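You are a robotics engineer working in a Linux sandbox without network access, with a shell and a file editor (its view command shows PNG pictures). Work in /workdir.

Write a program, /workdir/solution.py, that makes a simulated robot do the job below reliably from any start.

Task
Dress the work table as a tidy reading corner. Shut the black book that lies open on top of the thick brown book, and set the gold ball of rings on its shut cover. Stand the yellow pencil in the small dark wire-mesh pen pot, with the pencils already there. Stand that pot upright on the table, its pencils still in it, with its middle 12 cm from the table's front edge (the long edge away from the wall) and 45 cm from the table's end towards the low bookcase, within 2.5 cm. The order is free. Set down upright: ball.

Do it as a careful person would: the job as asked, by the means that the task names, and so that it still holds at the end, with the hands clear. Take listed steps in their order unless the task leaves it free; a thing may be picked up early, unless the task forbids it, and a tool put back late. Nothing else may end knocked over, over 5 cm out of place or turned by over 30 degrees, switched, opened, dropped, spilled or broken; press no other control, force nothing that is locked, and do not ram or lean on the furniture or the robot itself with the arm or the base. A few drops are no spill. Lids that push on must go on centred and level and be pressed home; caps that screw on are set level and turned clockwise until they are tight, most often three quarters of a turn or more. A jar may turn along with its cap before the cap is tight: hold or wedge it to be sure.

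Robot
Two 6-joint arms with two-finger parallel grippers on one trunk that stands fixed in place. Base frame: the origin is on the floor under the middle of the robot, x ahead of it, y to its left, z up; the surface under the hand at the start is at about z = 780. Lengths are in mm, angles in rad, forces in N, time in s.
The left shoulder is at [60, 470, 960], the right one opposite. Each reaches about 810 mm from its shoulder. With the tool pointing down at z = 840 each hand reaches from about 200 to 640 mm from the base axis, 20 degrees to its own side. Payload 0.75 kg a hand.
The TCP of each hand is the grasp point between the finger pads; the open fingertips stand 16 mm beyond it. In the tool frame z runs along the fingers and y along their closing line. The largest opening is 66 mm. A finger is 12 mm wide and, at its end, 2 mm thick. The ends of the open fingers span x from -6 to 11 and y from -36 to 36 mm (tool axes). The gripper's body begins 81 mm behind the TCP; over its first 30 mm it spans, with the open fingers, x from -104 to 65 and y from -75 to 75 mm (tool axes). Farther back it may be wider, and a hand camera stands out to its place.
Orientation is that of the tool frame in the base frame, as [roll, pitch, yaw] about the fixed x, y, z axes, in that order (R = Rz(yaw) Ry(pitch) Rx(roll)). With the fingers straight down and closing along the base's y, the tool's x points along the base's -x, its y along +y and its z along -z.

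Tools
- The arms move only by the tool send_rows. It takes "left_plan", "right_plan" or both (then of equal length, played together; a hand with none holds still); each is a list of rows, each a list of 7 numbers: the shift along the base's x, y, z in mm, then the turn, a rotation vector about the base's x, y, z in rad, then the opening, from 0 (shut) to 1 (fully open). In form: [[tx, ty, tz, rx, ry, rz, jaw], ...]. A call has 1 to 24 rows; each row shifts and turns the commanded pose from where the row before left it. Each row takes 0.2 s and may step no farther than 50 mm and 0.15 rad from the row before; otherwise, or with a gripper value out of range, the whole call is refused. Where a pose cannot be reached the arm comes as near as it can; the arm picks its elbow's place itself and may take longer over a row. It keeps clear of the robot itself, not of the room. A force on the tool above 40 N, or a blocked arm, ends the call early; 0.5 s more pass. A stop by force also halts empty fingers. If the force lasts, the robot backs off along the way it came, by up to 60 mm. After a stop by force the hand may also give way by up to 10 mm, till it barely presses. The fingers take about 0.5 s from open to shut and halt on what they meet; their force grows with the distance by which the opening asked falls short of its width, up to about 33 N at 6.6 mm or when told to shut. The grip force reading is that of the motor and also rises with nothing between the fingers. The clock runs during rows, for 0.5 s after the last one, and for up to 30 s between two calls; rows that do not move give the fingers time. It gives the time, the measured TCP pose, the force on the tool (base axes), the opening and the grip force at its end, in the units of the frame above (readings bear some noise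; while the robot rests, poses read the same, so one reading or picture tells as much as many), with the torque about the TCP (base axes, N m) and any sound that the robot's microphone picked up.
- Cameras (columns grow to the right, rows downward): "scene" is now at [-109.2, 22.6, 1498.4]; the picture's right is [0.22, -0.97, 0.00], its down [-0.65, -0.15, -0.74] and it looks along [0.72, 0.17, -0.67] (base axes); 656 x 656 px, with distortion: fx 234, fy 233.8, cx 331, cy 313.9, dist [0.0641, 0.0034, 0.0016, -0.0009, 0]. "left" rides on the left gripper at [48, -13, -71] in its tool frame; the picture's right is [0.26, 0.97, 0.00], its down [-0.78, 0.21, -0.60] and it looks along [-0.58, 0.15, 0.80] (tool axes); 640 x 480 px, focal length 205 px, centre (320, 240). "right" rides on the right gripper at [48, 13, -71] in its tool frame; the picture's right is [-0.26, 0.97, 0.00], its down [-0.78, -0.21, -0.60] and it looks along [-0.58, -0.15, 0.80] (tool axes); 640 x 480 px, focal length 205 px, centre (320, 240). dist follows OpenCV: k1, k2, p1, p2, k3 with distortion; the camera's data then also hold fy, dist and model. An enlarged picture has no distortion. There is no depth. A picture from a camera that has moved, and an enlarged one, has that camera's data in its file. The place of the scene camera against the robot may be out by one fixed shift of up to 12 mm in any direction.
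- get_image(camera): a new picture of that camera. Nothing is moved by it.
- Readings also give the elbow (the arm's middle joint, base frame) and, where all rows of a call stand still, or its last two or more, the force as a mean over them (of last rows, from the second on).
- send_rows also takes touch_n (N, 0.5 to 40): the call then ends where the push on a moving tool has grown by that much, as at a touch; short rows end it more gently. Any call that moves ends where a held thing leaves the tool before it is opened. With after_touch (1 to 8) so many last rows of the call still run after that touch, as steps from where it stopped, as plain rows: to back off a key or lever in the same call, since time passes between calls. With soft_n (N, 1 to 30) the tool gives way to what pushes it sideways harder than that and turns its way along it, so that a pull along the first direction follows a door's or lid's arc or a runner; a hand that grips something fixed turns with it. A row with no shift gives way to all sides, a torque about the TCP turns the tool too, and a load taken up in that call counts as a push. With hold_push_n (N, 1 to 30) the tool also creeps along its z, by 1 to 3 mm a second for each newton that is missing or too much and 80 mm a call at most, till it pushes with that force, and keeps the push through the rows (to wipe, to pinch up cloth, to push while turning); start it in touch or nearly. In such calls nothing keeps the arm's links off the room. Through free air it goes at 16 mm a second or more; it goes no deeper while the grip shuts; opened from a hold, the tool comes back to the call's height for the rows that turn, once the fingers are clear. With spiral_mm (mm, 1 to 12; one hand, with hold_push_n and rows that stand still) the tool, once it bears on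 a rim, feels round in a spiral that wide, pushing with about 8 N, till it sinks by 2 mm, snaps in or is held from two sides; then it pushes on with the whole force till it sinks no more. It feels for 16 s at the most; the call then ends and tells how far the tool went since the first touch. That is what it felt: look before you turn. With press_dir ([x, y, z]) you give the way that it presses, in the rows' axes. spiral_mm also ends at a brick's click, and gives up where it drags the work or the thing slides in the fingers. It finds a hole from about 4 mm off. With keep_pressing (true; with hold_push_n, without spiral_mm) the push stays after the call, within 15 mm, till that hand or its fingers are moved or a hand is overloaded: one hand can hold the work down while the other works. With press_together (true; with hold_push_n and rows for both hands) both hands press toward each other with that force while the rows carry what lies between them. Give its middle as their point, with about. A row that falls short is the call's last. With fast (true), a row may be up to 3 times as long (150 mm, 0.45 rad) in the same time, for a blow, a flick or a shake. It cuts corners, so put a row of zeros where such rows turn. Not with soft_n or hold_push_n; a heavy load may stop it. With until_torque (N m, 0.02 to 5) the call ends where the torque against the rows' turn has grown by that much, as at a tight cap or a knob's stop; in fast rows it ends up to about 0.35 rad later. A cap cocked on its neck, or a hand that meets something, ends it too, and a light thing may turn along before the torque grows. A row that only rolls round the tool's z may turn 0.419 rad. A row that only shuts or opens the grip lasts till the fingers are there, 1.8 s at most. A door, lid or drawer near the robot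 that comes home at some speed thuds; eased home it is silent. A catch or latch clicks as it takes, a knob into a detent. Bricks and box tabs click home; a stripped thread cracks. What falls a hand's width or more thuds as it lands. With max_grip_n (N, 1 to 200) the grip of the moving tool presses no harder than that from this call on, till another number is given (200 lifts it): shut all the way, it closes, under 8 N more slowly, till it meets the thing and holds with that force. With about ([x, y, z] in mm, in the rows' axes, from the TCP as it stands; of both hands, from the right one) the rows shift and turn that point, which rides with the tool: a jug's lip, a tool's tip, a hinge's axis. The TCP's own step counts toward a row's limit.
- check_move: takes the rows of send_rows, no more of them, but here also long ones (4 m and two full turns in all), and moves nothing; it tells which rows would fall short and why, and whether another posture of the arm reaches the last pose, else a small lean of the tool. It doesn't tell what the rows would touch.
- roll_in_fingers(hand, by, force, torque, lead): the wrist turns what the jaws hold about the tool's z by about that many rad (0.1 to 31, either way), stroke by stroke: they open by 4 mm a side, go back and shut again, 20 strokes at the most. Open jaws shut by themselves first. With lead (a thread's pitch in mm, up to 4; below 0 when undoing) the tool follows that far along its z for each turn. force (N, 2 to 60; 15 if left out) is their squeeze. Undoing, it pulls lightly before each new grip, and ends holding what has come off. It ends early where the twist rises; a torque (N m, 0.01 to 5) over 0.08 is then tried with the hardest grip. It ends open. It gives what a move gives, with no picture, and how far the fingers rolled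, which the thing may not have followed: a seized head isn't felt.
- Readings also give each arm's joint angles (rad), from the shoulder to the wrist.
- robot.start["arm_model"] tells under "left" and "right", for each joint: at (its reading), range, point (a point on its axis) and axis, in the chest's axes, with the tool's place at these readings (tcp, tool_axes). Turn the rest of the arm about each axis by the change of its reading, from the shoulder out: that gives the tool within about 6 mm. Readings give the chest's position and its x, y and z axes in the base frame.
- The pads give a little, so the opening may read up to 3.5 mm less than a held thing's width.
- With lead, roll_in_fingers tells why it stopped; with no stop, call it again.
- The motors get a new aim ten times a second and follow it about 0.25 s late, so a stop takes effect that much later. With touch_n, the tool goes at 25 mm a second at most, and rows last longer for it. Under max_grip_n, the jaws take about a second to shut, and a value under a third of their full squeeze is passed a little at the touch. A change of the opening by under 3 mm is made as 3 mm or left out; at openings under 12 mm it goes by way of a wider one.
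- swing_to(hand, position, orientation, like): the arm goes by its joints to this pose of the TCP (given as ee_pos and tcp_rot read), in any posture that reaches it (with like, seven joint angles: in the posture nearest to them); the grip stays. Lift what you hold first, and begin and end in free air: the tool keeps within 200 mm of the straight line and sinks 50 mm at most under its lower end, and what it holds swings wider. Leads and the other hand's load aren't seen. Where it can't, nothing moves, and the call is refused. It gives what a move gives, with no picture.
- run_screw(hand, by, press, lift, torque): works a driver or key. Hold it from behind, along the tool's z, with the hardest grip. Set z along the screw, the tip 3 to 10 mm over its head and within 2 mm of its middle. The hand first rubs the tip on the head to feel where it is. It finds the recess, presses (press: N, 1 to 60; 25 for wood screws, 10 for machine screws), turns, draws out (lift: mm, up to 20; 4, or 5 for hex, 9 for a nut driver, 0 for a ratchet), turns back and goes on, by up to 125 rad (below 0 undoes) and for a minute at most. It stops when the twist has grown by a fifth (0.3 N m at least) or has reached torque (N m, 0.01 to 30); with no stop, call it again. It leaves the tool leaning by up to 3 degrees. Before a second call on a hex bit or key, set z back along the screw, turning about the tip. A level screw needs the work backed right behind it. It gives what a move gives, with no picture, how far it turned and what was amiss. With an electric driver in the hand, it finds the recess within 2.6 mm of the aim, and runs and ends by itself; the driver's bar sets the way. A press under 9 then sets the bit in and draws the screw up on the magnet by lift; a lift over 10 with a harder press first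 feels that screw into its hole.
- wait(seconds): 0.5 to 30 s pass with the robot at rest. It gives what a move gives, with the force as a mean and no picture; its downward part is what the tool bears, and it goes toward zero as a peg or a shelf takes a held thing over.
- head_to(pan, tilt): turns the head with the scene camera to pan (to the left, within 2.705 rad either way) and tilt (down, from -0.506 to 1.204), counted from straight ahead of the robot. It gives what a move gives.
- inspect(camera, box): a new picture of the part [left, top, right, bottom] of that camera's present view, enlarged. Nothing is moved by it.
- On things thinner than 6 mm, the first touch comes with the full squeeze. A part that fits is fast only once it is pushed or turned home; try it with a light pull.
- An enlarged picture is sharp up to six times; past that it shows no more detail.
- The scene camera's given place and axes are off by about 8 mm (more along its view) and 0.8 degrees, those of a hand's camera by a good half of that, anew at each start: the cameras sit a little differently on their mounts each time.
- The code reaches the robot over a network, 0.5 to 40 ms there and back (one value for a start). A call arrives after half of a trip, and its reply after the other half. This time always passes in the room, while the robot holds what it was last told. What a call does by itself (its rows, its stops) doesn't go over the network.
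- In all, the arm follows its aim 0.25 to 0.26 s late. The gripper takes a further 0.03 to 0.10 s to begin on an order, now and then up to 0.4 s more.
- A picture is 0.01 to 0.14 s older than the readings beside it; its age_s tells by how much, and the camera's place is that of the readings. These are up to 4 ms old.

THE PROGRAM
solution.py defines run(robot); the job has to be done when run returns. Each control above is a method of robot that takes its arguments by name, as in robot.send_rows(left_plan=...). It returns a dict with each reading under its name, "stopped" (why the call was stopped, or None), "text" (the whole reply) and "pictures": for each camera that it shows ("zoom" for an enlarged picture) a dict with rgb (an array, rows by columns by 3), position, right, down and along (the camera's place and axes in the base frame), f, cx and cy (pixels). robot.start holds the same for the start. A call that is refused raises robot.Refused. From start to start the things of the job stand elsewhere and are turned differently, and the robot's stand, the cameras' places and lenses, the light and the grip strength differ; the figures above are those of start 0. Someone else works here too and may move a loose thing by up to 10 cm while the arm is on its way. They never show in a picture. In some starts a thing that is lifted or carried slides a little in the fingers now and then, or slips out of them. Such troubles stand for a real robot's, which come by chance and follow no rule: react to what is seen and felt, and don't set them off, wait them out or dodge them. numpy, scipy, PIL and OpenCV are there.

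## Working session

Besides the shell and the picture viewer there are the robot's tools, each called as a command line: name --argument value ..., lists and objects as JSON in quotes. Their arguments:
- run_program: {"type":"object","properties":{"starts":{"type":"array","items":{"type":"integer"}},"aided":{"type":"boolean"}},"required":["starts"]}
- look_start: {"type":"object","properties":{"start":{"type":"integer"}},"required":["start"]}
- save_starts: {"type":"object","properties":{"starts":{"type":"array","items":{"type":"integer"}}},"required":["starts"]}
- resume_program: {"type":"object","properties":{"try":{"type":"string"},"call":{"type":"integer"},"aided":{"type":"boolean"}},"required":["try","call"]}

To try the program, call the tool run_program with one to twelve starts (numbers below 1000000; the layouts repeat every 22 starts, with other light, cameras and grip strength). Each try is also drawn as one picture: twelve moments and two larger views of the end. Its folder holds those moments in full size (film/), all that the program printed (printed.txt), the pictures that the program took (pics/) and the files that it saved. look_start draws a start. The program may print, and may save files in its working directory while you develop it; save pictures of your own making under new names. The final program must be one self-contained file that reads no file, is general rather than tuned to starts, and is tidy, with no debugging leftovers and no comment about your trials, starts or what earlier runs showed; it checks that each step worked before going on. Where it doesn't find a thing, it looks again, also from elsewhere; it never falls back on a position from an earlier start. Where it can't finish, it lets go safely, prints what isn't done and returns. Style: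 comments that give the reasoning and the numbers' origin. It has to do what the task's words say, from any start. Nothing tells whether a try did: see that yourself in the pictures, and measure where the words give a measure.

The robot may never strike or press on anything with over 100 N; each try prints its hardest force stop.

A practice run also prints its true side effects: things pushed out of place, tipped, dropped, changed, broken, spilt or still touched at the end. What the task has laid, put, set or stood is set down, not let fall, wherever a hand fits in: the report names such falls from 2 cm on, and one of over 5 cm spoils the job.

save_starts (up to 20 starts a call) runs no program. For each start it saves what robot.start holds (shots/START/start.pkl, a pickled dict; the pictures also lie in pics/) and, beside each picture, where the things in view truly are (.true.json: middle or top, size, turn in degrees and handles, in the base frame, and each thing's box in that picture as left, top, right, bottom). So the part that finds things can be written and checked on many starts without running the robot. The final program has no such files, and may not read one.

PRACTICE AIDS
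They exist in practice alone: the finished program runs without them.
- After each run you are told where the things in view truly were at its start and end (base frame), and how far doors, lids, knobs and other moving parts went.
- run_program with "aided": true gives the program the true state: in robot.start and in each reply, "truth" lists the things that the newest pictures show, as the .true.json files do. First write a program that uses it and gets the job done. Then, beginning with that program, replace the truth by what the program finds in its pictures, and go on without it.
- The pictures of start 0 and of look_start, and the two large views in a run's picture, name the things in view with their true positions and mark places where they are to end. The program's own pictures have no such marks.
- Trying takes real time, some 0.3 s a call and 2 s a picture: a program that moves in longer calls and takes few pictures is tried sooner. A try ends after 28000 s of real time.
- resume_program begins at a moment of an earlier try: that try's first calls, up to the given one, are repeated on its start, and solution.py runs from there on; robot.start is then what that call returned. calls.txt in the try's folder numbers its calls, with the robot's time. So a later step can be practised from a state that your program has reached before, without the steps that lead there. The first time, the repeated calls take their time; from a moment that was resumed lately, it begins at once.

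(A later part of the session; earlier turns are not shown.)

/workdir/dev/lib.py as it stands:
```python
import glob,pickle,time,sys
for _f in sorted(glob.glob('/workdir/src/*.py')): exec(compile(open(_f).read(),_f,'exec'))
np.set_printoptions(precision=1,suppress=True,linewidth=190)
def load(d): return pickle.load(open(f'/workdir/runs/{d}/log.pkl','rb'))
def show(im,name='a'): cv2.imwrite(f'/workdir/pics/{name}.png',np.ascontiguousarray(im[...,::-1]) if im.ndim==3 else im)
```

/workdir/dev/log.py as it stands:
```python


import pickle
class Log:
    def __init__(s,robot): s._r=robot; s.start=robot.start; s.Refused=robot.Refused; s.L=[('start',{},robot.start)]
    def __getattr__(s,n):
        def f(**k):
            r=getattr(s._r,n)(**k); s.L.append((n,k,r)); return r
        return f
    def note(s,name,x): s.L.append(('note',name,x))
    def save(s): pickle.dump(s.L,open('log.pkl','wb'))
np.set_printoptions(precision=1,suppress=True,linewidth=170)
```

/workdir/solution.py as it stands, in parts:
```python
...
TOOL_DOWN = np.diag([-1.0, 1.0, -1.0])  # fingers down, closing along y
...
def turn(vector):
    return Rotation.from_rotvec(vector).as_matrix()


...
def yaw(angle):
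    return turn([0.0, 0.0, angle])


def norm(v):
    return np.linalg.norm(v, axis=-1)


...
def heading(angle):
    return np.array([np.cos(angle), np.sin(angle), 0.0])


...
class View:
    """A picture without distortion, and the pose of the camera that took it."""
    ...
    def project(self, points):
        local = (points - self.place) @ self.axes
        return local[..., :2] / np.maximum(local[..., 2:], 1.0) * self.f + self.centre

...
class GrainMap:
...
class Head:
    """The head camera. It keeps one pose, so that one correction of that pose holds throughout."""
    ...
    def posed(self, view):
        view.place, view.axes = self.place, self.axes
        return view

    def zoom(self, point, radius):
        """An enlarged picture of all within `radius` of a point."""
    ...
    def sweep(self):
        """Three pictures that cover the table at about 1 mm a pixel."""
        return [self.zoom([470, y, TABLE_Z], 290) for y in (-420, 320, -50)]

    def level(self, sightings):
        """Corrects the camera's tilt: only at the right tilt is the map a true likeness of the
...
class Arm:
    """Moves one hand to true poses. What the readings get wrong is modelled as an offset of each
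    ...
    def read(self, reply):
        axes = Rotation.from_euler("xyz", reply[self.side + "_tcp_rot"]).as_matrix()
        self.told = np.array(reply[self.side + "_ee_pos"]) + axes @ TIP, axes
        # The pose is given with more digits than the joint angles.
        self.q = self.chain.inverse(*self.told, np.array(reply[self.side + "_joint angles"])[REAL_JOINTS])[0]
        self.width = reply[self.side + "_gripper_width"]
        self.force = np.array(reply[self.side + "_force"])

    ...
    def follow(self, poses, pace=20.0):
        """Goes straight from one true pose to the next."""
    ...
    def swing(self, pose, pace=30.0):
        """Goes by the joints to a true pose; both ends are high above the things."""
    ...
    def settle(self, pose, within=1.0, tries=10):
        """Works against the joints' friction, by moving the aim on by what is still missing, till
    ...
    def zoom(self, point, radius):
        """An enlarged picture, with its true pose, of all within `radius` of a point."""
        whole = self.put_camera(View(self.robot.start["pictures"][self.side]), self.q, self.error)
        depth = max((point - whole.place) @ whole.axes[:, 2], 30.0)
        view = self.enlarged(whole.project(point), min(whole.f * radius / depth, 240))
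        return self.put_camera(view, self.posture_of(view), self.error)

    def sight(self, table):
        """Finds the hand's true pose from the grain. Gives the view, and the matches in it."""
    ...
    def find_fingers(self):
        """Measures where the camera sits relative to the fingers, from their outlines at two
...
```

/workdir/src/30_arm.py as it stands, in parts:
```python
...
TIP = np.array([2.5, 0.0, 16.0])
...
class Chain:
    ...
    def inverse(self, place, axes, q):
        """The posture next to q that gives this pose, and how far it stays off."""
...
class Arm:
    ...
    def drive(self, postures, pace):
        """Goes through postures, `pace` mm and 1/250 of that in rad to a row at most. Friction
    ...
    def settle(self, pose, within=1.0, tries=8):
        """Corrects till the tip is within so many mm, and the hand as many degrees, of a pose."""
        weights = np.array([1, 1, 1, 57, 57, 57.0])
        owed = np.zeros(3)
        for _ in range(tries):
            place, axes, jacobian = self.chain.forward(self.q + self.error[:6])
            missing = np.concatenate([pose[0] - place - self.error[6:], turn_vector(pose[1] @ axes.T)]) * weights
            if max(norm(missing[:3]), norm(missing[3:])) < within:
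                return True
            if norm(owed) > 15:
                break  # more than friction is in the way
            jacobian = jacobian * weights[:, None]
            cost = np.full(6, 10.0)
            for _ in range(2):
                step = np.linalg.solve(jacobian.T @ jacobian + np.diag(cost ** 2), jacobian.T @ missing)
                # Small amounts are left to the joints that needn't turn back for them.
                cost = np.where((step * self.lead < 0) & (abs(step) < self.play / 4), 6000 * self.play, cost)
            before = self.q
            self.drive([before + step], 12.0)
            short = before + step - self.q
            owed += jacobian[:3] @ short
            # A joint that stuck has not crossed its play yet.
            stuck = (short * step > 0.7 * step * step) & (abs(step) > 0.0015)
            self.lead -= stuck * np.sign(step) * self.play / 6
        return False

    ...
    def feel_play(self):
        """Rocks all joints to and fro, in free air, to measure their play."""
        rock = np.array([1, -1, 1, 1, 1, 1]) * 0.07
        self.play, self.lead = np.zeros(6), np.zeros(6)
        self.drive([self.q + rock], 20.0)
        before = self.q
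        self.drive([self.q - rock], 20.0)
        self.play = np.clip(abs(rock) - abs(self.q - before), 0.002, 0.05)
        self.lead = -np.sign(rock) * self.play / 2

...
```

View /workdir/pics/a.png

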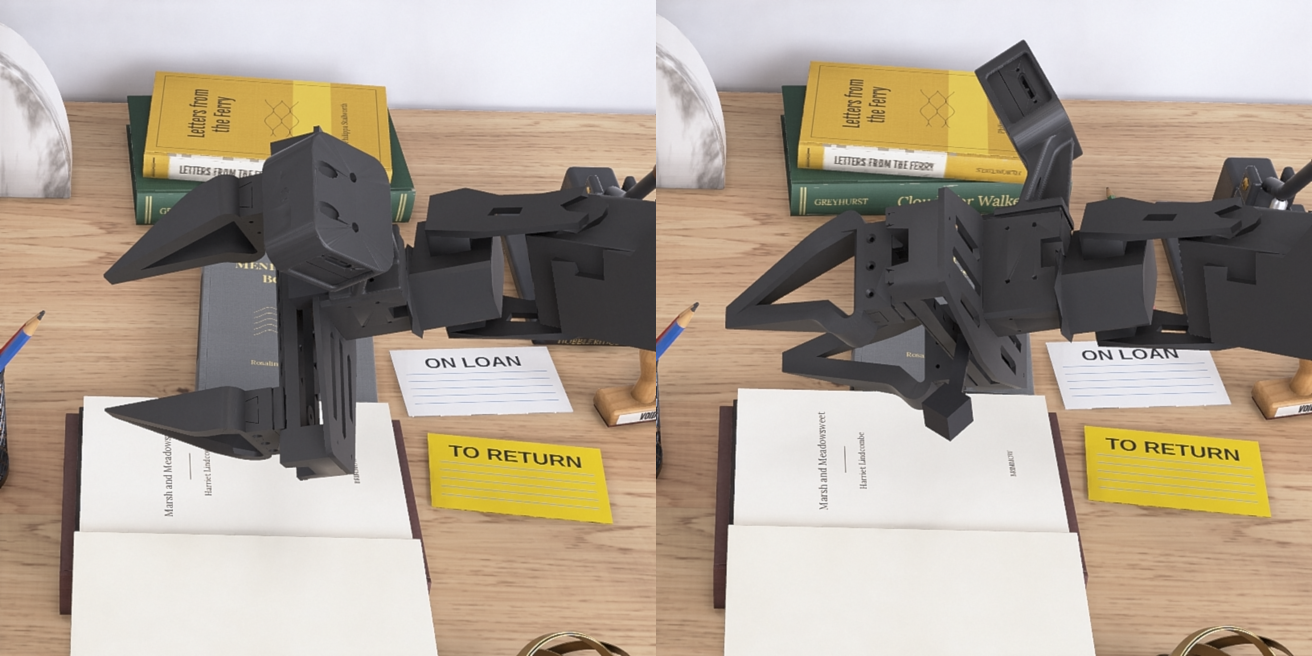

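```bash
cd /workdir; cat > dev/t2.py <<'EOF'
def go(robot):
    T={}
    for t in robot.start['truth']:
        if t['name']!='pencil' or t['tilt']<20: T[t['name']]=t
    C=lambda n:np.array(T[n]['centre'])
    L,R=Arm(robot,'left'),Arm(robot,'right')
    for a,s in((L,1),(R,-1)): a.swing((np.array([290.,s*500,1100]),TOOL_DOWN))
    head=Head(robot); views=head.sweep(); table=GrainMap(views); S=[]; out=''
    for a,s in((L,1),(R,-1)):
        a.find_fingers(); S.append(a.sight(table))
        a.swing((np.array([400.,s*250-50,1060]),TOOL_DOWN)); a.feel_play(); out+=f'{(a.play*1000).round()} '
        S.append(a.sight(table))
        a.swing((np.array([290.,s*500,1100]),TOOL_DOWN))
    head.level(S); table=GrainMap([head.posed(v) for v in views])
    D=dict(sweep=views,truth=T)
    D['book']=head.zoom(np.array(T['cover of marsh and meadowsweet']['pivot']),210)
    D['pot']=head.zoom(C('pen pot'),110); D['pencil']=head.zoom(C('pencil'),120); D['ball']=head.zoom(C('ring ball ornament'),75)
    D['corner']=L.sight(table)[0]
    def look(a,P,Rr,what,rad):
        pose=(P,Rr); a.swing((P+[0,0,50],Rr)); a.follow([pose]); e=norm(a.pose[0]-P); n=len(robot.L); ok=a.settle(pose); n=len(robot.L)-n
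        nonlocal out; out+=f'{e:.0f}/{n}{"" if ok else "F"} '
        v=a.sight(table)[0]; z=a.zoom(what,rad); a.follow([(P+[0,0,50],Rr)]); return v,z
    D['hpot']=[look(L,C('pen pot')+[-50,60,140],yaw(-.7)@turn([0,-.45,0])@TOOL_DOWN,C('pen pot'),100)]
    D['hpencil']=[look(L,C('pencil')+[-70,50,150],yaw(-.6)@turn([0,-.2,0])@TOOL_DOWN,C('pencil'),120)]
    L.swing((np.array([290.,500,1100]),TOOL_DOWN))
    b=C('ring ball ornament'); D['hball']=[]
    for az in (0.2,1.4):
        D['hball'].append(look(R,b*[1,1,0]+[0,0,970]-heading(az)*20,yaw(az)@TOOL_DOWN,b,65))
    D['mount']=(L.mount,R.mount)
    def plain(x): return dict(x.__dict__,VIEW=1) if isinstance(x,View) else {k:plain(v) for k,v in x.items()} if isinstance(x,dict) else [plain(v) for v in x] if isinstance(x,(list,tuple)) else x
    pickle.dump(plain(D),open('data.pkl','wb')); print(out)
EOF
cat >> dev/lib.py <<'EOF'
def unplain(x):
    if isinstance(x,dict) and 'VIEW' in x:
        v=View.__new__(View); v.__dict__.update(x); return v
    return {k:unplain(v) for k,v in x.items()} if isinstance(x,dict) else [unplain(v) for v in x] if isinstance(x,list) else x
def data(s): return unplain(pickle.load(open(sorted(glob.glob(f'/workdir/runs/*_start{s}/data.pkl'))[-1],'rb')))
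def have(): return sorted({int(p.split('start')[1].split('/')[0]) for p in glob.glob('/workdir/runs/*/data.pkl')})
def grid(ims,n,w=None):
    h=ims[0].shape[0] if w is None else int(ims[0].shape[0]*w/ims[0].shape[1]); w=w or ims[0].shape[1]
    ims=[cv2.resize(i,(w,h),interpolation=cv2.INTER_AREA) for i in ims]; ims+=[ims[0]*0]*(-len(ims)%n)
    return np.vstack([np.hstack(ims[i:i+n]) for i in range(0,len(ims),n)])
def dots(v,P,col=(255,0,0),im=None,r=1):
    im=v.rgb.copy() if im is None else im
    for u in v.project(np.asarray(P,float).reshape(-1,3)):
        if abs(u).max()<5000: cv2.circle(im,(int(round(u[0])),int(round(u[1]))),r,col,-1)
    return im
EOF
cat src/*.py dev/log.py dev/t2.py > solution.py
```

```text
(no output)
```

run_program --starts '[0,3,2]' --aided true

```text
start 0: the program crashed; ended at 0 s after 0 calls; force stops 0; side effects: none; picture: runs/008_start0/film.png
truly, at the start (base frame, mm): pencil middle [575.0, 253.0, 784.0], turned -160.0 degrees; pen pot middle [580.0, 100.0, 829.0], turned -90.0 degrees; cover of marsh and meadowsweet middle [399.0, -102.0, 859.0], turned to 163.7 degrees (shut 0.0, open 185.0); ring ball ornament middle [319.0, -166.0, 828.0], turned -158.0 degrees; book middle [529.0, -101.0, 825.0], turned -90.0 degrees; work table top top [666.0, -50.0, 780.0], turned -90.0 degrees; middle swivel ring middle [319.0, -166.0, 828.0], turned to -0.0 degrees (shut 0.0, open 360.0); inner swivel ring middle [319.0, -166.0, 828.0], turned to -0.0 degrees (shut 0.0, open 360.0); outer swivel ring middle [319.0, -166.0, 828.0], turned to -0.0 degrees (shut 0.0, open 360.0); pages of marsh and meadowsweet middle [527.0, -101.0, 833.0], turned to -0.0 degrees (shut 0.0, open 180.0); cover of the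 far side of the moor middle [524.0, -100.0, 819.0], turned to -0.0 degrees (shut 0.0, open 185.0); pencil middle [570.0, 84.0, 857.0], turned -91.0 degrees; pencil middle [583.0, 83.0, 856.0], turned -99.0 degrees
truly, at the end (base frame, mm): pencil middle [575.0, 253.0, 784.0], turned -160.0 degrees; pen pot middle [580.0, 100.0, 829.0], turned -90.0 degrees; cover of marsh and meadowsweet middle [399.0, -102.0, 859.0], turned to 163.7 degrees (shut 0.0, open 185.0); ring ball ornament middle [319.0, -166.0, 828.0], turned -158.0 degrees; book middle [529.0, -101.0, 825.0], turned -90.0 degrees; work table top top [666.0, -50.0, 780.0], turned -90.0 degrees; middle swivel ring middle [319.0, -166.0, 828.0], turned to -0.0 degrees (shut 0.0, open 360.0); inner swivel ring middle [319.0, -166.0, 828.0], turned to -0.0 degrees (shut 0.0, open 360.0); outer swivel ring middle [319.0, -166.0, 828.0], turned to -0.0 degrees (shut 0.0, open 360.0); pages of marsh and meadowsweet middle [527.0, -101.0, 833.0], turned to -0.0 degrees (shut 0.0, open 180.0); cover of the far side of the moor middle [524.0, -100.0, 819.0], turned to -0.0 degrees (shut 0.0, open 185.0); pencil middle [570.0, 84.0, 857.0], turned -91.0 degrees; pencil middle [583.0, 83.0, 856.0], turned -99.0 degrees
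truly, parts that move: cover of marsh and meadowsweet turns from 0 (shut) to 185 (open) degrees: 163.7 at the start, 163.7 to 163.7 on the way, 163.7 at the end; middle swivel ring turns from 0 (shut) to 360 (open) degrees: -0 at the start, -0 to -0 on the way, -0 at the end; inner swivel ring turns from 0 (shut) to 360 (open) degrees: -0 at the start, -0 to -0 on the way, -0 at the end; outer swivel ring turns from 0 (shut) to 360 (open) degrees: -0 at the start, -0 to -0 on the way, -0 at the end; pages of marsh and meadowsweet turns from 0 (shut) to 180 (open) degrees: -0 at the start, -0 to -0 on the way, -0 at the end; cover of the far side of the moor turns from 0 (shut) to 185 (open) degrees: -0 at the start, -0 to -0 on the way, -0 at the end
Traceback (most recent call last):
KeyError: 'run'

start 3: the program crashed; ended at 0 s after 0 calls; force stops 0; side effects: none; picture: runs/008_start3/film.png
truly, at the start (base frame, mm): pencil middle [565.0, 171.0, 784.0], turned 30.0 degrees; pen pot middle [530.0, 50.0, 829.0], turned -90.0 degrees; cover of marsh and meadowsweet middle [611.0, -151.0, 834.0], turned to 185.0 degrees (shut 0.0, open 185.0); ring ball ornament middle [316.0, -203.0, 828.0], turned -52.0 degrees; book middle [478.0, -146.0, 825.0], turned 88.0 degrees; inner swivel ring middle [316.0, -203.0, 828.0], turned to -0.0 degrees (shut 0.0, open 360.0); outer swivel ring middle [316.0, -203.0, 828.0], turned to -0.0 degrees (shut 0.0, open 360.0); middle swivel ring middle [316.0, -203.0, 828.0], turned to -0.0 degrees (shut 0.0, open 360.0); pages of marsh and meadowsweet middle [480.0, -146.0, 833.0], turned to -0.0 degrees (shut 0.0, open 180.0); cover of the far side of the moor middle [474.0, -150.0, 819.0], turned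 to -0.0 degrees (shut 0.0, open 185.0); pencil middle [520.0, 34.0, 857.0], turned -91.0 degrees; pages of the far side of the moor middle [468.0, -150.0, 809.0], turned to -0.0 degrees (shut 0.0, open 180.0); pencil middle [533.0, 33.0, 856.0], turned -99.0 degrees; book middle [470.0, -150.0, 790.0], turned -90.0 degrees
truly, at the end (base frame, mm): pencil middle [565.0, 171.0, 784.0], turned 30.0 degrees; pen pot middle [530.0, 50.0, 829.0], turned -90.0 degrees; cover of marsh and meadowsweet middle [611.0, -151.0, 834.0], turned to 185.0 degrees (shut 0.0, open 185.0); ring ball ornament middle [316.0, -203.0, 828.0], turned -52.0 degrees; book middle [478.0, -146.0, 825.0], turned 88.0 degrees; inner swivel ring middle [316.0, -203.0, 828.0], turned to -0.0 degrees (shut 0.0, open 360.0); outer swivel ring middle [316.0, -203.0, 828.0], turned to -0.0 degrees (shut 0.0, open 360.0); middle swivel ring middle [316.0, -203.0, 828.0], turned to -0.0 degrees (shut 0.0, open 360.0); pages of marsh and meadowsweet middle [480.0, -146.0, 833.0], turned to -0.0 degrees (shut 0.0, open 180.0); cover of the far side of the moor middle [474.0, -150.0, 819.0], turned to -0.0 degrees (shut 0.0, open 185.0); pencil middle [520.0, 34.0, 857.0], turned -91.0 degrees; pages of the far side of the moor middle [468.0, -150.0, 809.0], turned to -0.0 degrees (shut 0.0, open 180.0); pencil middle [533.0, 33.0, 856.0], turned -99.0 degrees; book middle [470.0, -150.0, 790.0], turned -90.0 degrees
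truly, parts that move: cover of marsh and meadowsweet turns from 0 (shut) to 185 (open) degrees: 185 at the start, 185 to 185 on the way, 185 at the end; inner swivel ring turns from 0 (shut) to 360 (open) degrees: -0 at the start, -0 to -0 on the way, -0 at the end; outer swivel ring turns from 0 (shut) to 360 (open) degrees: -0 at the start, -0 to -0 on the way, -0 at the end; middle swivel ring turns from 0 (shut) to 360 (open) degrees: -0 at the start, -0 to -0 on the way, -0 at the end; pages of marsh and meadowsweet turns from 0 (shut) to 180 (open) degrees: -0 at the start, -0 to -0 on the way, -0 at the end; cover of the far side of the moor turns from 0 (shut) to 185 (open) degrees: -0 at the start, -0 to -0 on the way, -0 at the end; pages of the far side of the moor turns from 0 (shut) to 180 (open) degrees: -0 at the start, -0 to -0 on the way, -0 at the end
Traceback (most recent call last):
KeyError: 'run'

start 2: the program crashed; ended at 0 s after 0 calls; force stops 0; side effects: none; picture: runs/008_start2/film.png
truly, at the start (base frame, mm): pencil middle [538.0, 144.0, 784.0], turned -43.0 degrees; pen pot middle [530.0, 0.0, 829.0], turned -90.0 degrees; cover of marsh and meadowsweet middle [346.0, -201.0, 841.0], turned to 179.0 degrees (shut 0.0, open 185.0); ring ball ornament middle [274.0, -204.0, 810.0], turned 98.0 degrees; book middle [479.0, -201.0, 825.0], turned -90.0 degrees; work table top top [616.0, -150.0, 780.0], turned -90.0 degrees; pages of marsh and meadowsweet middle [477.0, -201.0, 833.0], turned to -0.0 degrees (shut 0.0, open 180.0); cover of the far side of the moor middle [474.0, -200.0, 819.0], turned to -0.0 degrees (shut 0.0, open 185.0); pages of the far side of the moor middle [468.0, -200.0, 809.0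], turned to -0.0 degrees (shut 0.0, open 180.0); book middle [470.0, -200.0, 790.0], turned -90.0 degrees; middle swivel ring middle [274.0, -204.0, 810.0], turned to 28.2 degrees (shut 0.0, open 360.0); outer swivel ring middle [274.0, -204.0, 810.0], turned to 64.8 degrees (shut 0.0, open 360.0); inner swivel ring middle [274.0, -204.0, 810.0], turned to -10.3 degrees (shut 0.0, open 360.0); pencil middle [520.0, -16.0, 857.0], turned -91.0 degrees; loan card middle [530.0, -410.0, 781.0], turned -96.0 degrees; pencil middle [533.0, -17.0, 856.0], turned -99.0 degrees
truly, at the end (base frame, mm): pencil middle [538.0, 144.0, 784.0], turned -43.0 degrees; pen pot middle [530.0, 0.0, 829.0], turned -90.0 degrees; cover of marsh and meadowsweet middle [346.0, -201.0, 841.0], turned to 179.0 degrees (shut 0.0, open 185.0); ring ball ornament middle [274.0, -204.0, 810.0], turned 98.0 degrees; book middle [479.0, -201.0, 825.0], turned -90.0 degrees; work table top top [616.0, -150.0, 780.0], turned -90.0 degrees; pages of marsh and meadowsweet middle [477.0, -201.0, 833.0], turned to -0.0 degrees (shut 0.0, open 180.0); cover of the far side of the moor middle [474.0, -200.0, 819.0], turned to -0.0 degrees (shut 0.0, open 185.0); pages of the far side of the moor middle [468.0, -200.0, 809.0], turned to -0.0 degrees (shut 0.0, open 180.0); book middle [470.0, -200.0, 790.0], turned -90.0 degrees; middle swivel ring middle [274.0, -204.0, 810.0], turned to 28.2 degrees (shut 0.0, open 360.0); outer swivel ring middle [274.0, -204.0, 810.0], turned to 64.8 degrees (shut 0.0, open 360.0); inner swivel ring middle [274.0, -204.0, 810.0], turned to -10.3 degrees (shut 0.0, open 360.0); pencil middle [520.0, -16.0, 857.0], turned -91.0 degrees; loan card middle [530.0, -410.0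, 781.0], turned -96.0 degrees; pencil middle [533.0, -17.0, 856.0], turned -99.0 degrees
truly, parts that move: cover of marsh and meadowsweet turns from 0 (shut) to 185 (open) degrees: 179 at the start, 179 to 179 on the way, 179 at the end; pages of marsh and meadowsweet turns from 0 (shut) to 180 (open) degrees: -0 at the start, -0 to -0 on the way, -0 at the end; cover of the far side of the moor turns from 0 (shut) to 185 (open) degrees: -0 at the start, -0 to -0 on the way, -0 at the end; pages of the far side of the moor turns from 0 (shut) to 180 (open) degrees: -0 at the start, -0 to -0 on the way, -0 at the end; middle swivel ring turns from 0 (shut) to 360 (open) degrees: 28.2 at the start, 28.2 to 28.2 on the way, 28.2 at the end; outer swivel ring turns from 0 (shut) to 360 (open) degrees: 64.8 at the start, 64.8 to 64.8 on the way, 64.8 at the end; inner swivel ring turns from 0 (shut) to 360 (open) degrees: -10.3 at the start, -10.3 to -10.3 on the way, -10.3 at the end
Traceback (most recent call last):
KeyError: 'run'
```

```bash
cd /workdir; cat >> dev/log.py <<'EOF'
np.set_printoptions(precision=1,suppress=True,linewidth=170)
def plain(x): return dict(x.__dict__,VIEW=1) if isinstance(x,View) else {k:plain(v) for k,v in x.items()} if isinstance(x,dict) else [plain(v) for v in x] if isinstance(x,(list,tuple)) else x
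def run(robot):
    robot=Log(robot)
    try: go(robot)
    finally: robot.save()
EOF
sed -i '/def plain/d' dev/t2.py
cat > dev/check.py <<'EOF'
import ast,builtins,sys,symtable
src=open('/workdir/solution.py').read(); g={}; exec(compile(src,'solution.py','exec'),g); assert 'run' in g
def walk(t):
    for s in t.get_symbols():
        if s.is_global() and s.is_referenced() and s.get_name() not in g and not hasattr(builtins,s.get_name()): print('UNDEFINED',s.get_name(),'in',t.get_name())
    for c in t.get_children(): walk(c)
walk(symtable.symtable(src,'s','exec')); print('ok',src.count('\n'),'lines')
EOF
cat > mk <<'EOF'
#!/bin/sh
cd /workdir; if [ -n "$1" ]; then cat src/*.py dev/log.py dev/$1.py > solution.py; else cat src/*.py > solution.py; fi; python dev/check.py
EOF
chmod +x mk; ./mk t2
```

```text
ok 694 lines
```

run_program --starts '[0]' --aided true

```text
start 0: the program ran to its end; ended at 103 s after 89 calls; force stops 0; side effects: none; picture: runs/009_start0/film.png
truly, at the start (base frame, mm): pencil middle [575.0, 253.0, 784.0], turned -160.0 degrees; pen pot middle [580.0, 100.0, 829.0], turned -90.0 degrees; cover of marsh and meadowsweet middle [399.0, -102.0, 859.0], turned to 163.7 degrees (shut 0.0, open 185.0); ring ball ornament middle [319.0, -166.0, 828.0], turned -158.0 degrees; book middle [529.0, -101.0, 825.0], turned -90.0 degrees; work table top top [666.0, -50.0, 780.0], turned -90.0 degrees; middle swivel ring middle [319.0, -166.0, 828.0], turned to -0.0 degrees (shut 0.0, open 360.0); inner swivel ring middle [319.0, -166.0, 828.0], turned to -0.0 degrees (shut 0.0, open 360.0); outer swivel ring middle [319.0, -166.0, 828.0], turned to -0.0 degrees (shut 0.0, open 360.0); pages of marsh and meadowsweet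 middle [527.0, -101.0, 833.0], turned to -0.0 degrees (shut 0.0, open 180.0); cover of the far side of the moor middle [524.0, -100.0, 819.0], turned to -0.0 degrees (shut 0.0, open 185.0); pencil middle [570.0, 84.0, 857.0], turned -91.0 degrees; pencil middle [583.0, 83.0, 856.0], turned -99.0 degrees
truly, at the end (base frame, mm): pencil middle [575.0, 253.0, 784.0], turned -160.0 degrees; pen pot middle [580.0, 100.0, 829.0], turned -90.0 degrees; cover of marsh and meadowsweet middle [399.0, -102.0, 859.0], turned to 163.7 degrees (shut 0.0, open 185.0); ring ball ornament middle [319.0, -166.0, 828.0], turned -158.0 degrees; book middle [529.0, -101.0, 825.0], turned -90.0 degrees; work table top top [666.0, -50.0, 780.0], turned -90.0 degrees; middle swivel ring middle [319.0, -166.0, 828.0], turned to -0.0 degrees (shut 0.0, open 360.0); inner swivel ring middle [319.0, -166.0, 828.0], turned to -0.0 degrees (shut 0.0, open 360.0); outer swivel ring middle [319.0, -166.0, 828.0], turned to -0.0 degrees (shut 0.0, open 360.0); pages of marsh and meadowsweet middle [527.0, -101.0, 833.0], turned to -0.0 degrees (shut 0.0, open 180.0); cover of the far side of the moor middle [524.0, -100.0, 819.0], turned to -0.0 degrees (shut 0.0, open 185.0); pages of the far side of the moor middle [518.0, -100.0, 809.0], turned to -0.0 degrees (shut 0.0, open 180.0); book middle [520.0, -100.0, 790.0], turned -90.0 degrees; loan card middle [580.0, -310.0, 781.0], turned -96.0 degrees; pencil middle [570.0, 84.0, 857.0], turned -91.0 degrees; pencil middle [583.0, 83.0, 856.0], turned -99.0 degrees
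truly, parts that move: cover of marsh and meadowsweet turns from 0 (shut) to 185 (open) degrees: 163.7 at the start, 163.7 to 163.7 on the way, 163.7 at the end; middle swivel ring turns from 0 (shut) to 360 (open) degrees: -0 at the start, -0 to -0 on the way, -0 at the end; inner swivel ring turns from 0 (shut) to 360 (open) degrees: -0 at the start, -0 to -0 on the way, -0 at the end; outer swivel ring turns from 0 (shut) to 360 (open) degrees: -0 at the start, -0 to -0 on the way, -0 at the end; pages of marsh and meadowsweet turns from 0 (shut) to 180 (open) degrees: -0 at the start, -0 to -0 on the way, -0 at the end; cover of the far side of the moor turns from 0 (shut) to 185 (open) degrees: -0 at the start, -0 to -0 on the way, -0 at the end; spray bottle trigger turns from 0 (shut) to 20 (open) degrees: -0 at the start, -0 to -0 on the way, -0 at the end; pages of the far side of the moor turns from 0 (shut) to 180 (open) degrees: -0 at the start, -0 to -0 on the way, -0 at the end
[ 7. 39. 27.  7.  8.  5.] [ 7. 33. 23. 11. 11.  7.] 4/8F 4/8F 3/2 3/8F
```

```bash
cd /workdir; cat > dev/set2.py <<'EOF'
exec(open('/workdir/dev/lib.py').read())
L=load(sys.argv[1]); st=L[0][2]
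class R: start=st
for side in('left','right'):
    a=Arm(R,side); aim=a.told; qa=a.q
    for i,(n,k,r) in enumerate(L):
        if n=='send_rows' and side+'_plan' in k:
            tcp=aim[0]-aim[1]@TIP; ax=aim[1]
            for row in k[side+'_plan']: tcp=tcp+row[:3]; ax=turn(row[3:6])@ax
            aim=tcp+ax@TIP,ax; q0=a.q; p0=a.told[0]; a.read(r); qp=qa; qa=a.chain.inverse(*aim,a.q)[0]
            if int(sys.argv[2])<i<int(sys.argv[3]): print(i,len(k[side+'_plan']),'dcmd',((qa-qp)*1000).round(),'dq',((a.q-q0)*1000).round(),'lag',((qa-a.q)*1000).round(),a.told[0])
EOF
python dev/set2.py 009_start0 38 63; python - <<'EOF'
exec(open('/workdir/dev/lib.py').read())
D=data(0)
show(grid([D[k].rgb for k in('book','pot','pencil','ball')],4,400),'a')
show(grid([D['corner'].rgb,D['hpot'][0][0].rgb,D['hpot'][0][1].rgb,D['hpencil'][0][1].rgb,D['hball'][0][1].rgb,D['hball'][1][1].rgb],3,520),'b')
EOF
```

```text
39 18 dcmd [ 726.  836. -616.   51. -656.   -5.] dq [ 715.  828. -593.   48. -656.   -8.] lag [ -1.   0.  -9.  17.  -9. -12.] [ 532.4  158.9 1005.6]
40 3 dcmd [   6.  -62.  194.    4. -162.   -9.] dq [  12.  -26.  173.   -1. -159.   -2.] lag [ -8. -36.  12.  22. -12. -19.] [523.6 159.3 967. ]
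41 1 dcmd [-13.   8.   1.   4. -13.  -1.] dq [-10.   1.   9.   5. -21.  -1.] lag [-10. -29.   4.  20.  -4. -19.] [528.3 162.7 965.1]
42 2 dcmd [ 11.   6. -38.  -2.  18.  -1.] dq [ 10.  -1. -17.  -4.   6.   2.] lag [ -9. -22. -17.  22.   8. -22.] [528.1 157.1 971.4]
43 3 dcmd [-12.  28.  30.   1.   9.  -0.] dq [-12.   0.  12.   9.  11.  -7.] lag [ -8.   6.   0.  14.   6. -15.] [526.6 163.9 965.7]
44 2 dcmd [ 14.  11. -37. -13.  -0.   9.] dq [ 12.   8. -19. -16.   4.   8.] lag [ -7.   9. -17.  18.   2. -15.] [527.6 158.6 967.9]
45 1 dcmd [-12.  -5.   6.  15.   5.  -5.] dq [-7.  0. -1.  6. -0.  2.] lag [-12.   4. -10.  27.   8. -22.] [529.3 160.8 968.1]
46 1 dcmd [  4. -12.  19.   3.   6.  -7.] dq [-0. -0.  8. 10.  8. -9.] lag [ -9.  -8.   1.  20.   6. -20.] [525.4 160.8 965. ]
47 3 dcmd [  2. -24. -23. -11. -16.   5.] dq [-0. -1. -8. -7. -5. -0.] lag [ -7. -31. -14.  16.  -6. -14.] [528.5 160.6 968.5]
48 2 dcmd [ 4. -3. 31. -0. -5.  6.] dq [  2.  -4.  12.  -3. -10.   7.] lag [ -5. -30.   5.  18.  -1. -15.] [527.2 160.6 967. ]
49 2 dcmd [-0.  0. -0. -0.  0.  0.] dq [ 0. -1.  1. -0. -0.  0.] lag [ -5. -29.   4.  18.  -0. -15.] [527.  160.6 967. ]
52 5 dcmd [   3.   27. -208.   -2.  189.    6.] dq [   3.   -1. -181.    1.  175.    1.] lag [ -5.  -1. -23.  15.  14. -11.] [ 528.4  154.6 1022.5]
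53 6 dcmd [-232. -161.  288.  -17.  133. -125.] dq [-226. -134.  262.  -13.  136. -121.] lag [-11. -29.   2.  11.  11. -15.] [501.4 297.  988.9]
54 4 dcmd [  11.   69.  129.    3. -172.  -11.] dq [   7.   29.  133.   -1. -158.  -12.] lag [ -7.  11.  -2.  16.  -3. -14.] [499.3 296.4 936.7]
55 2 dcmd [-10.   6. -38.   7.  -5.   9.] dq [ -5.   7. -19.   7.  -9.   7.] lag [-12.  10. -21.  16.   2. -11.] [506.7 294.9 940. ]
56 2 dcmd [  4.  -4.  33. -11.  18.  -8.] dq [-1. -1. 16. -3.  8. -4.] lag [ -8.   6.  -4.   8.  11. -15.] [500.9 297.5 934.8]
57 2 dcmd [  6.  -1. -38.  -1.  -1.   2.] dq [  4.   1. -22.  -6.   5.  -2.] lag [ -5.   4. -19.  12.   5. -11.] [505.6 295.  941.2]
58 2 dcmd [ -7.  -4.  39.  10. -10.   8.] dq [-0.  0. 23.  2. -6.  9.] lag [-12.   0.  -4.  19.   1. -13.] [500.4 296.6 933.9]
59 2 dcmd [ -5.  -3. -41.   2.  12. -10.] dq [ -6.  -1. -27.   6.   9.  -6.] lag [-11.  -2. -18.  15.   3. -17.] [506.6 296.2 942.8]
60 2 dcmd [ 11.  -3.  43. -11. -15.   0.] dq [  7.   0.  25.  -2. -11.  -1.] lag [ -7.  -5.   1.   7.  -1. -15.] [501.  295.4 934.8]
61 3 dcmd [-10. -25. -33.   1.  -4.   1.] dq [ -6.  -7. -11.  -4.  -5.  -2.] lag [-10. -23. -20.  12.   0. -13.] [506.7 297.8 941.9]
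62 3 dcmd [12. 42. 33.  2. 14.  9.] dq [ 6.  3. 18.  2.  7.  7.] lag [ -4.  15.  -5.  13.   7. -11.] [499.2 296.9 934.6]
```

View /workdir/pics/a.png

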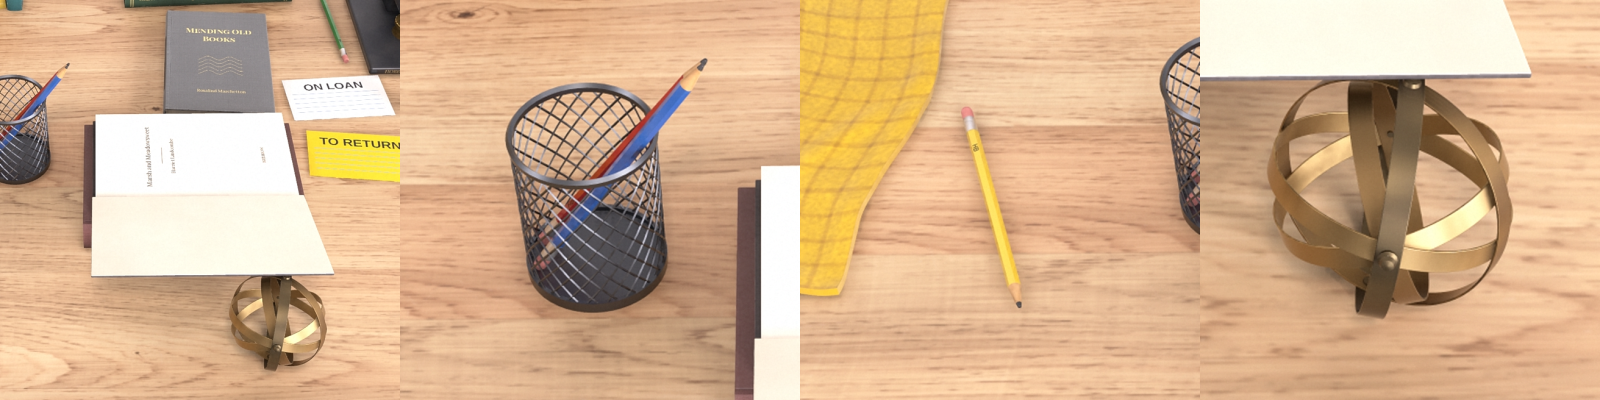

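View /workdir/pics/b.png

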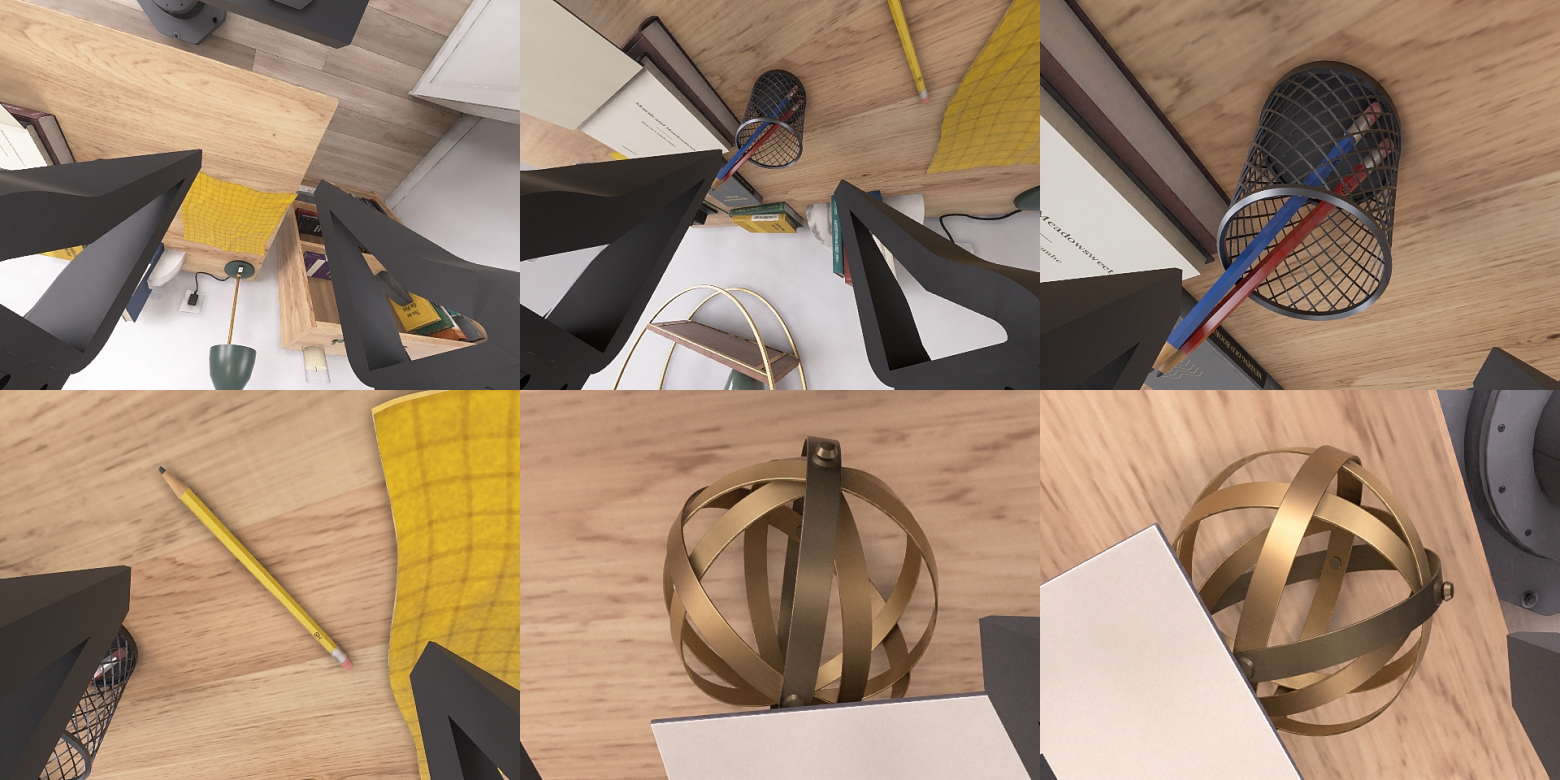

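```bash
cd /workdir; python - <<'EOF'
s=open('src/30_arm.py').read()
s=s.replace('''            before = self.q
            self.drive([before + step], 12.0)
            short = before + step - self.q
            owed += jacobian[:3] @ short
            # A joint that stuck has not crossed its play yet.
            stuck = (short * step > 0.7 * step * step) & (abs(step) > 0.0015)
            self.lead -= stuck * np.sign(step) * self.play / 6
''','''            before, turning = self.q, step * self.lead < 0
            self.drive([before + step], 12.0)
            short = before + step - self.q
            owed += jacobian[:3] @ short
            # A joint that stuck has not crossed its play yet; one that ran on has less than thought.
            stuck = (short * step > 0.7 * step * step) & (abs(step) > 0.0015)
            self.lead -= stuck * np.sign(step) * self.play / 8
            self.play = np.maximum(self.play + turning * np.minimum(short * np.sign(step) + 0.001, 0), 0.002)
            self.lead = np.clip(self.lead, -self.play / 2, self.play / 2)
''')
s=s.replace('''        self.play = np.clip(abs(rock) - abs(self.q - before), 0.002, 0.05)
''','''        # It varies with the load, and too little does less harm than too much.
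        self.play = 0.7 * np.clip(abs(rock) - abs(self.q - before), 0.003, 0.05)
''')
open('src/30_arm.py','w').write(s)
EOF
./mk t2
```

```text
ok 697 lines
```

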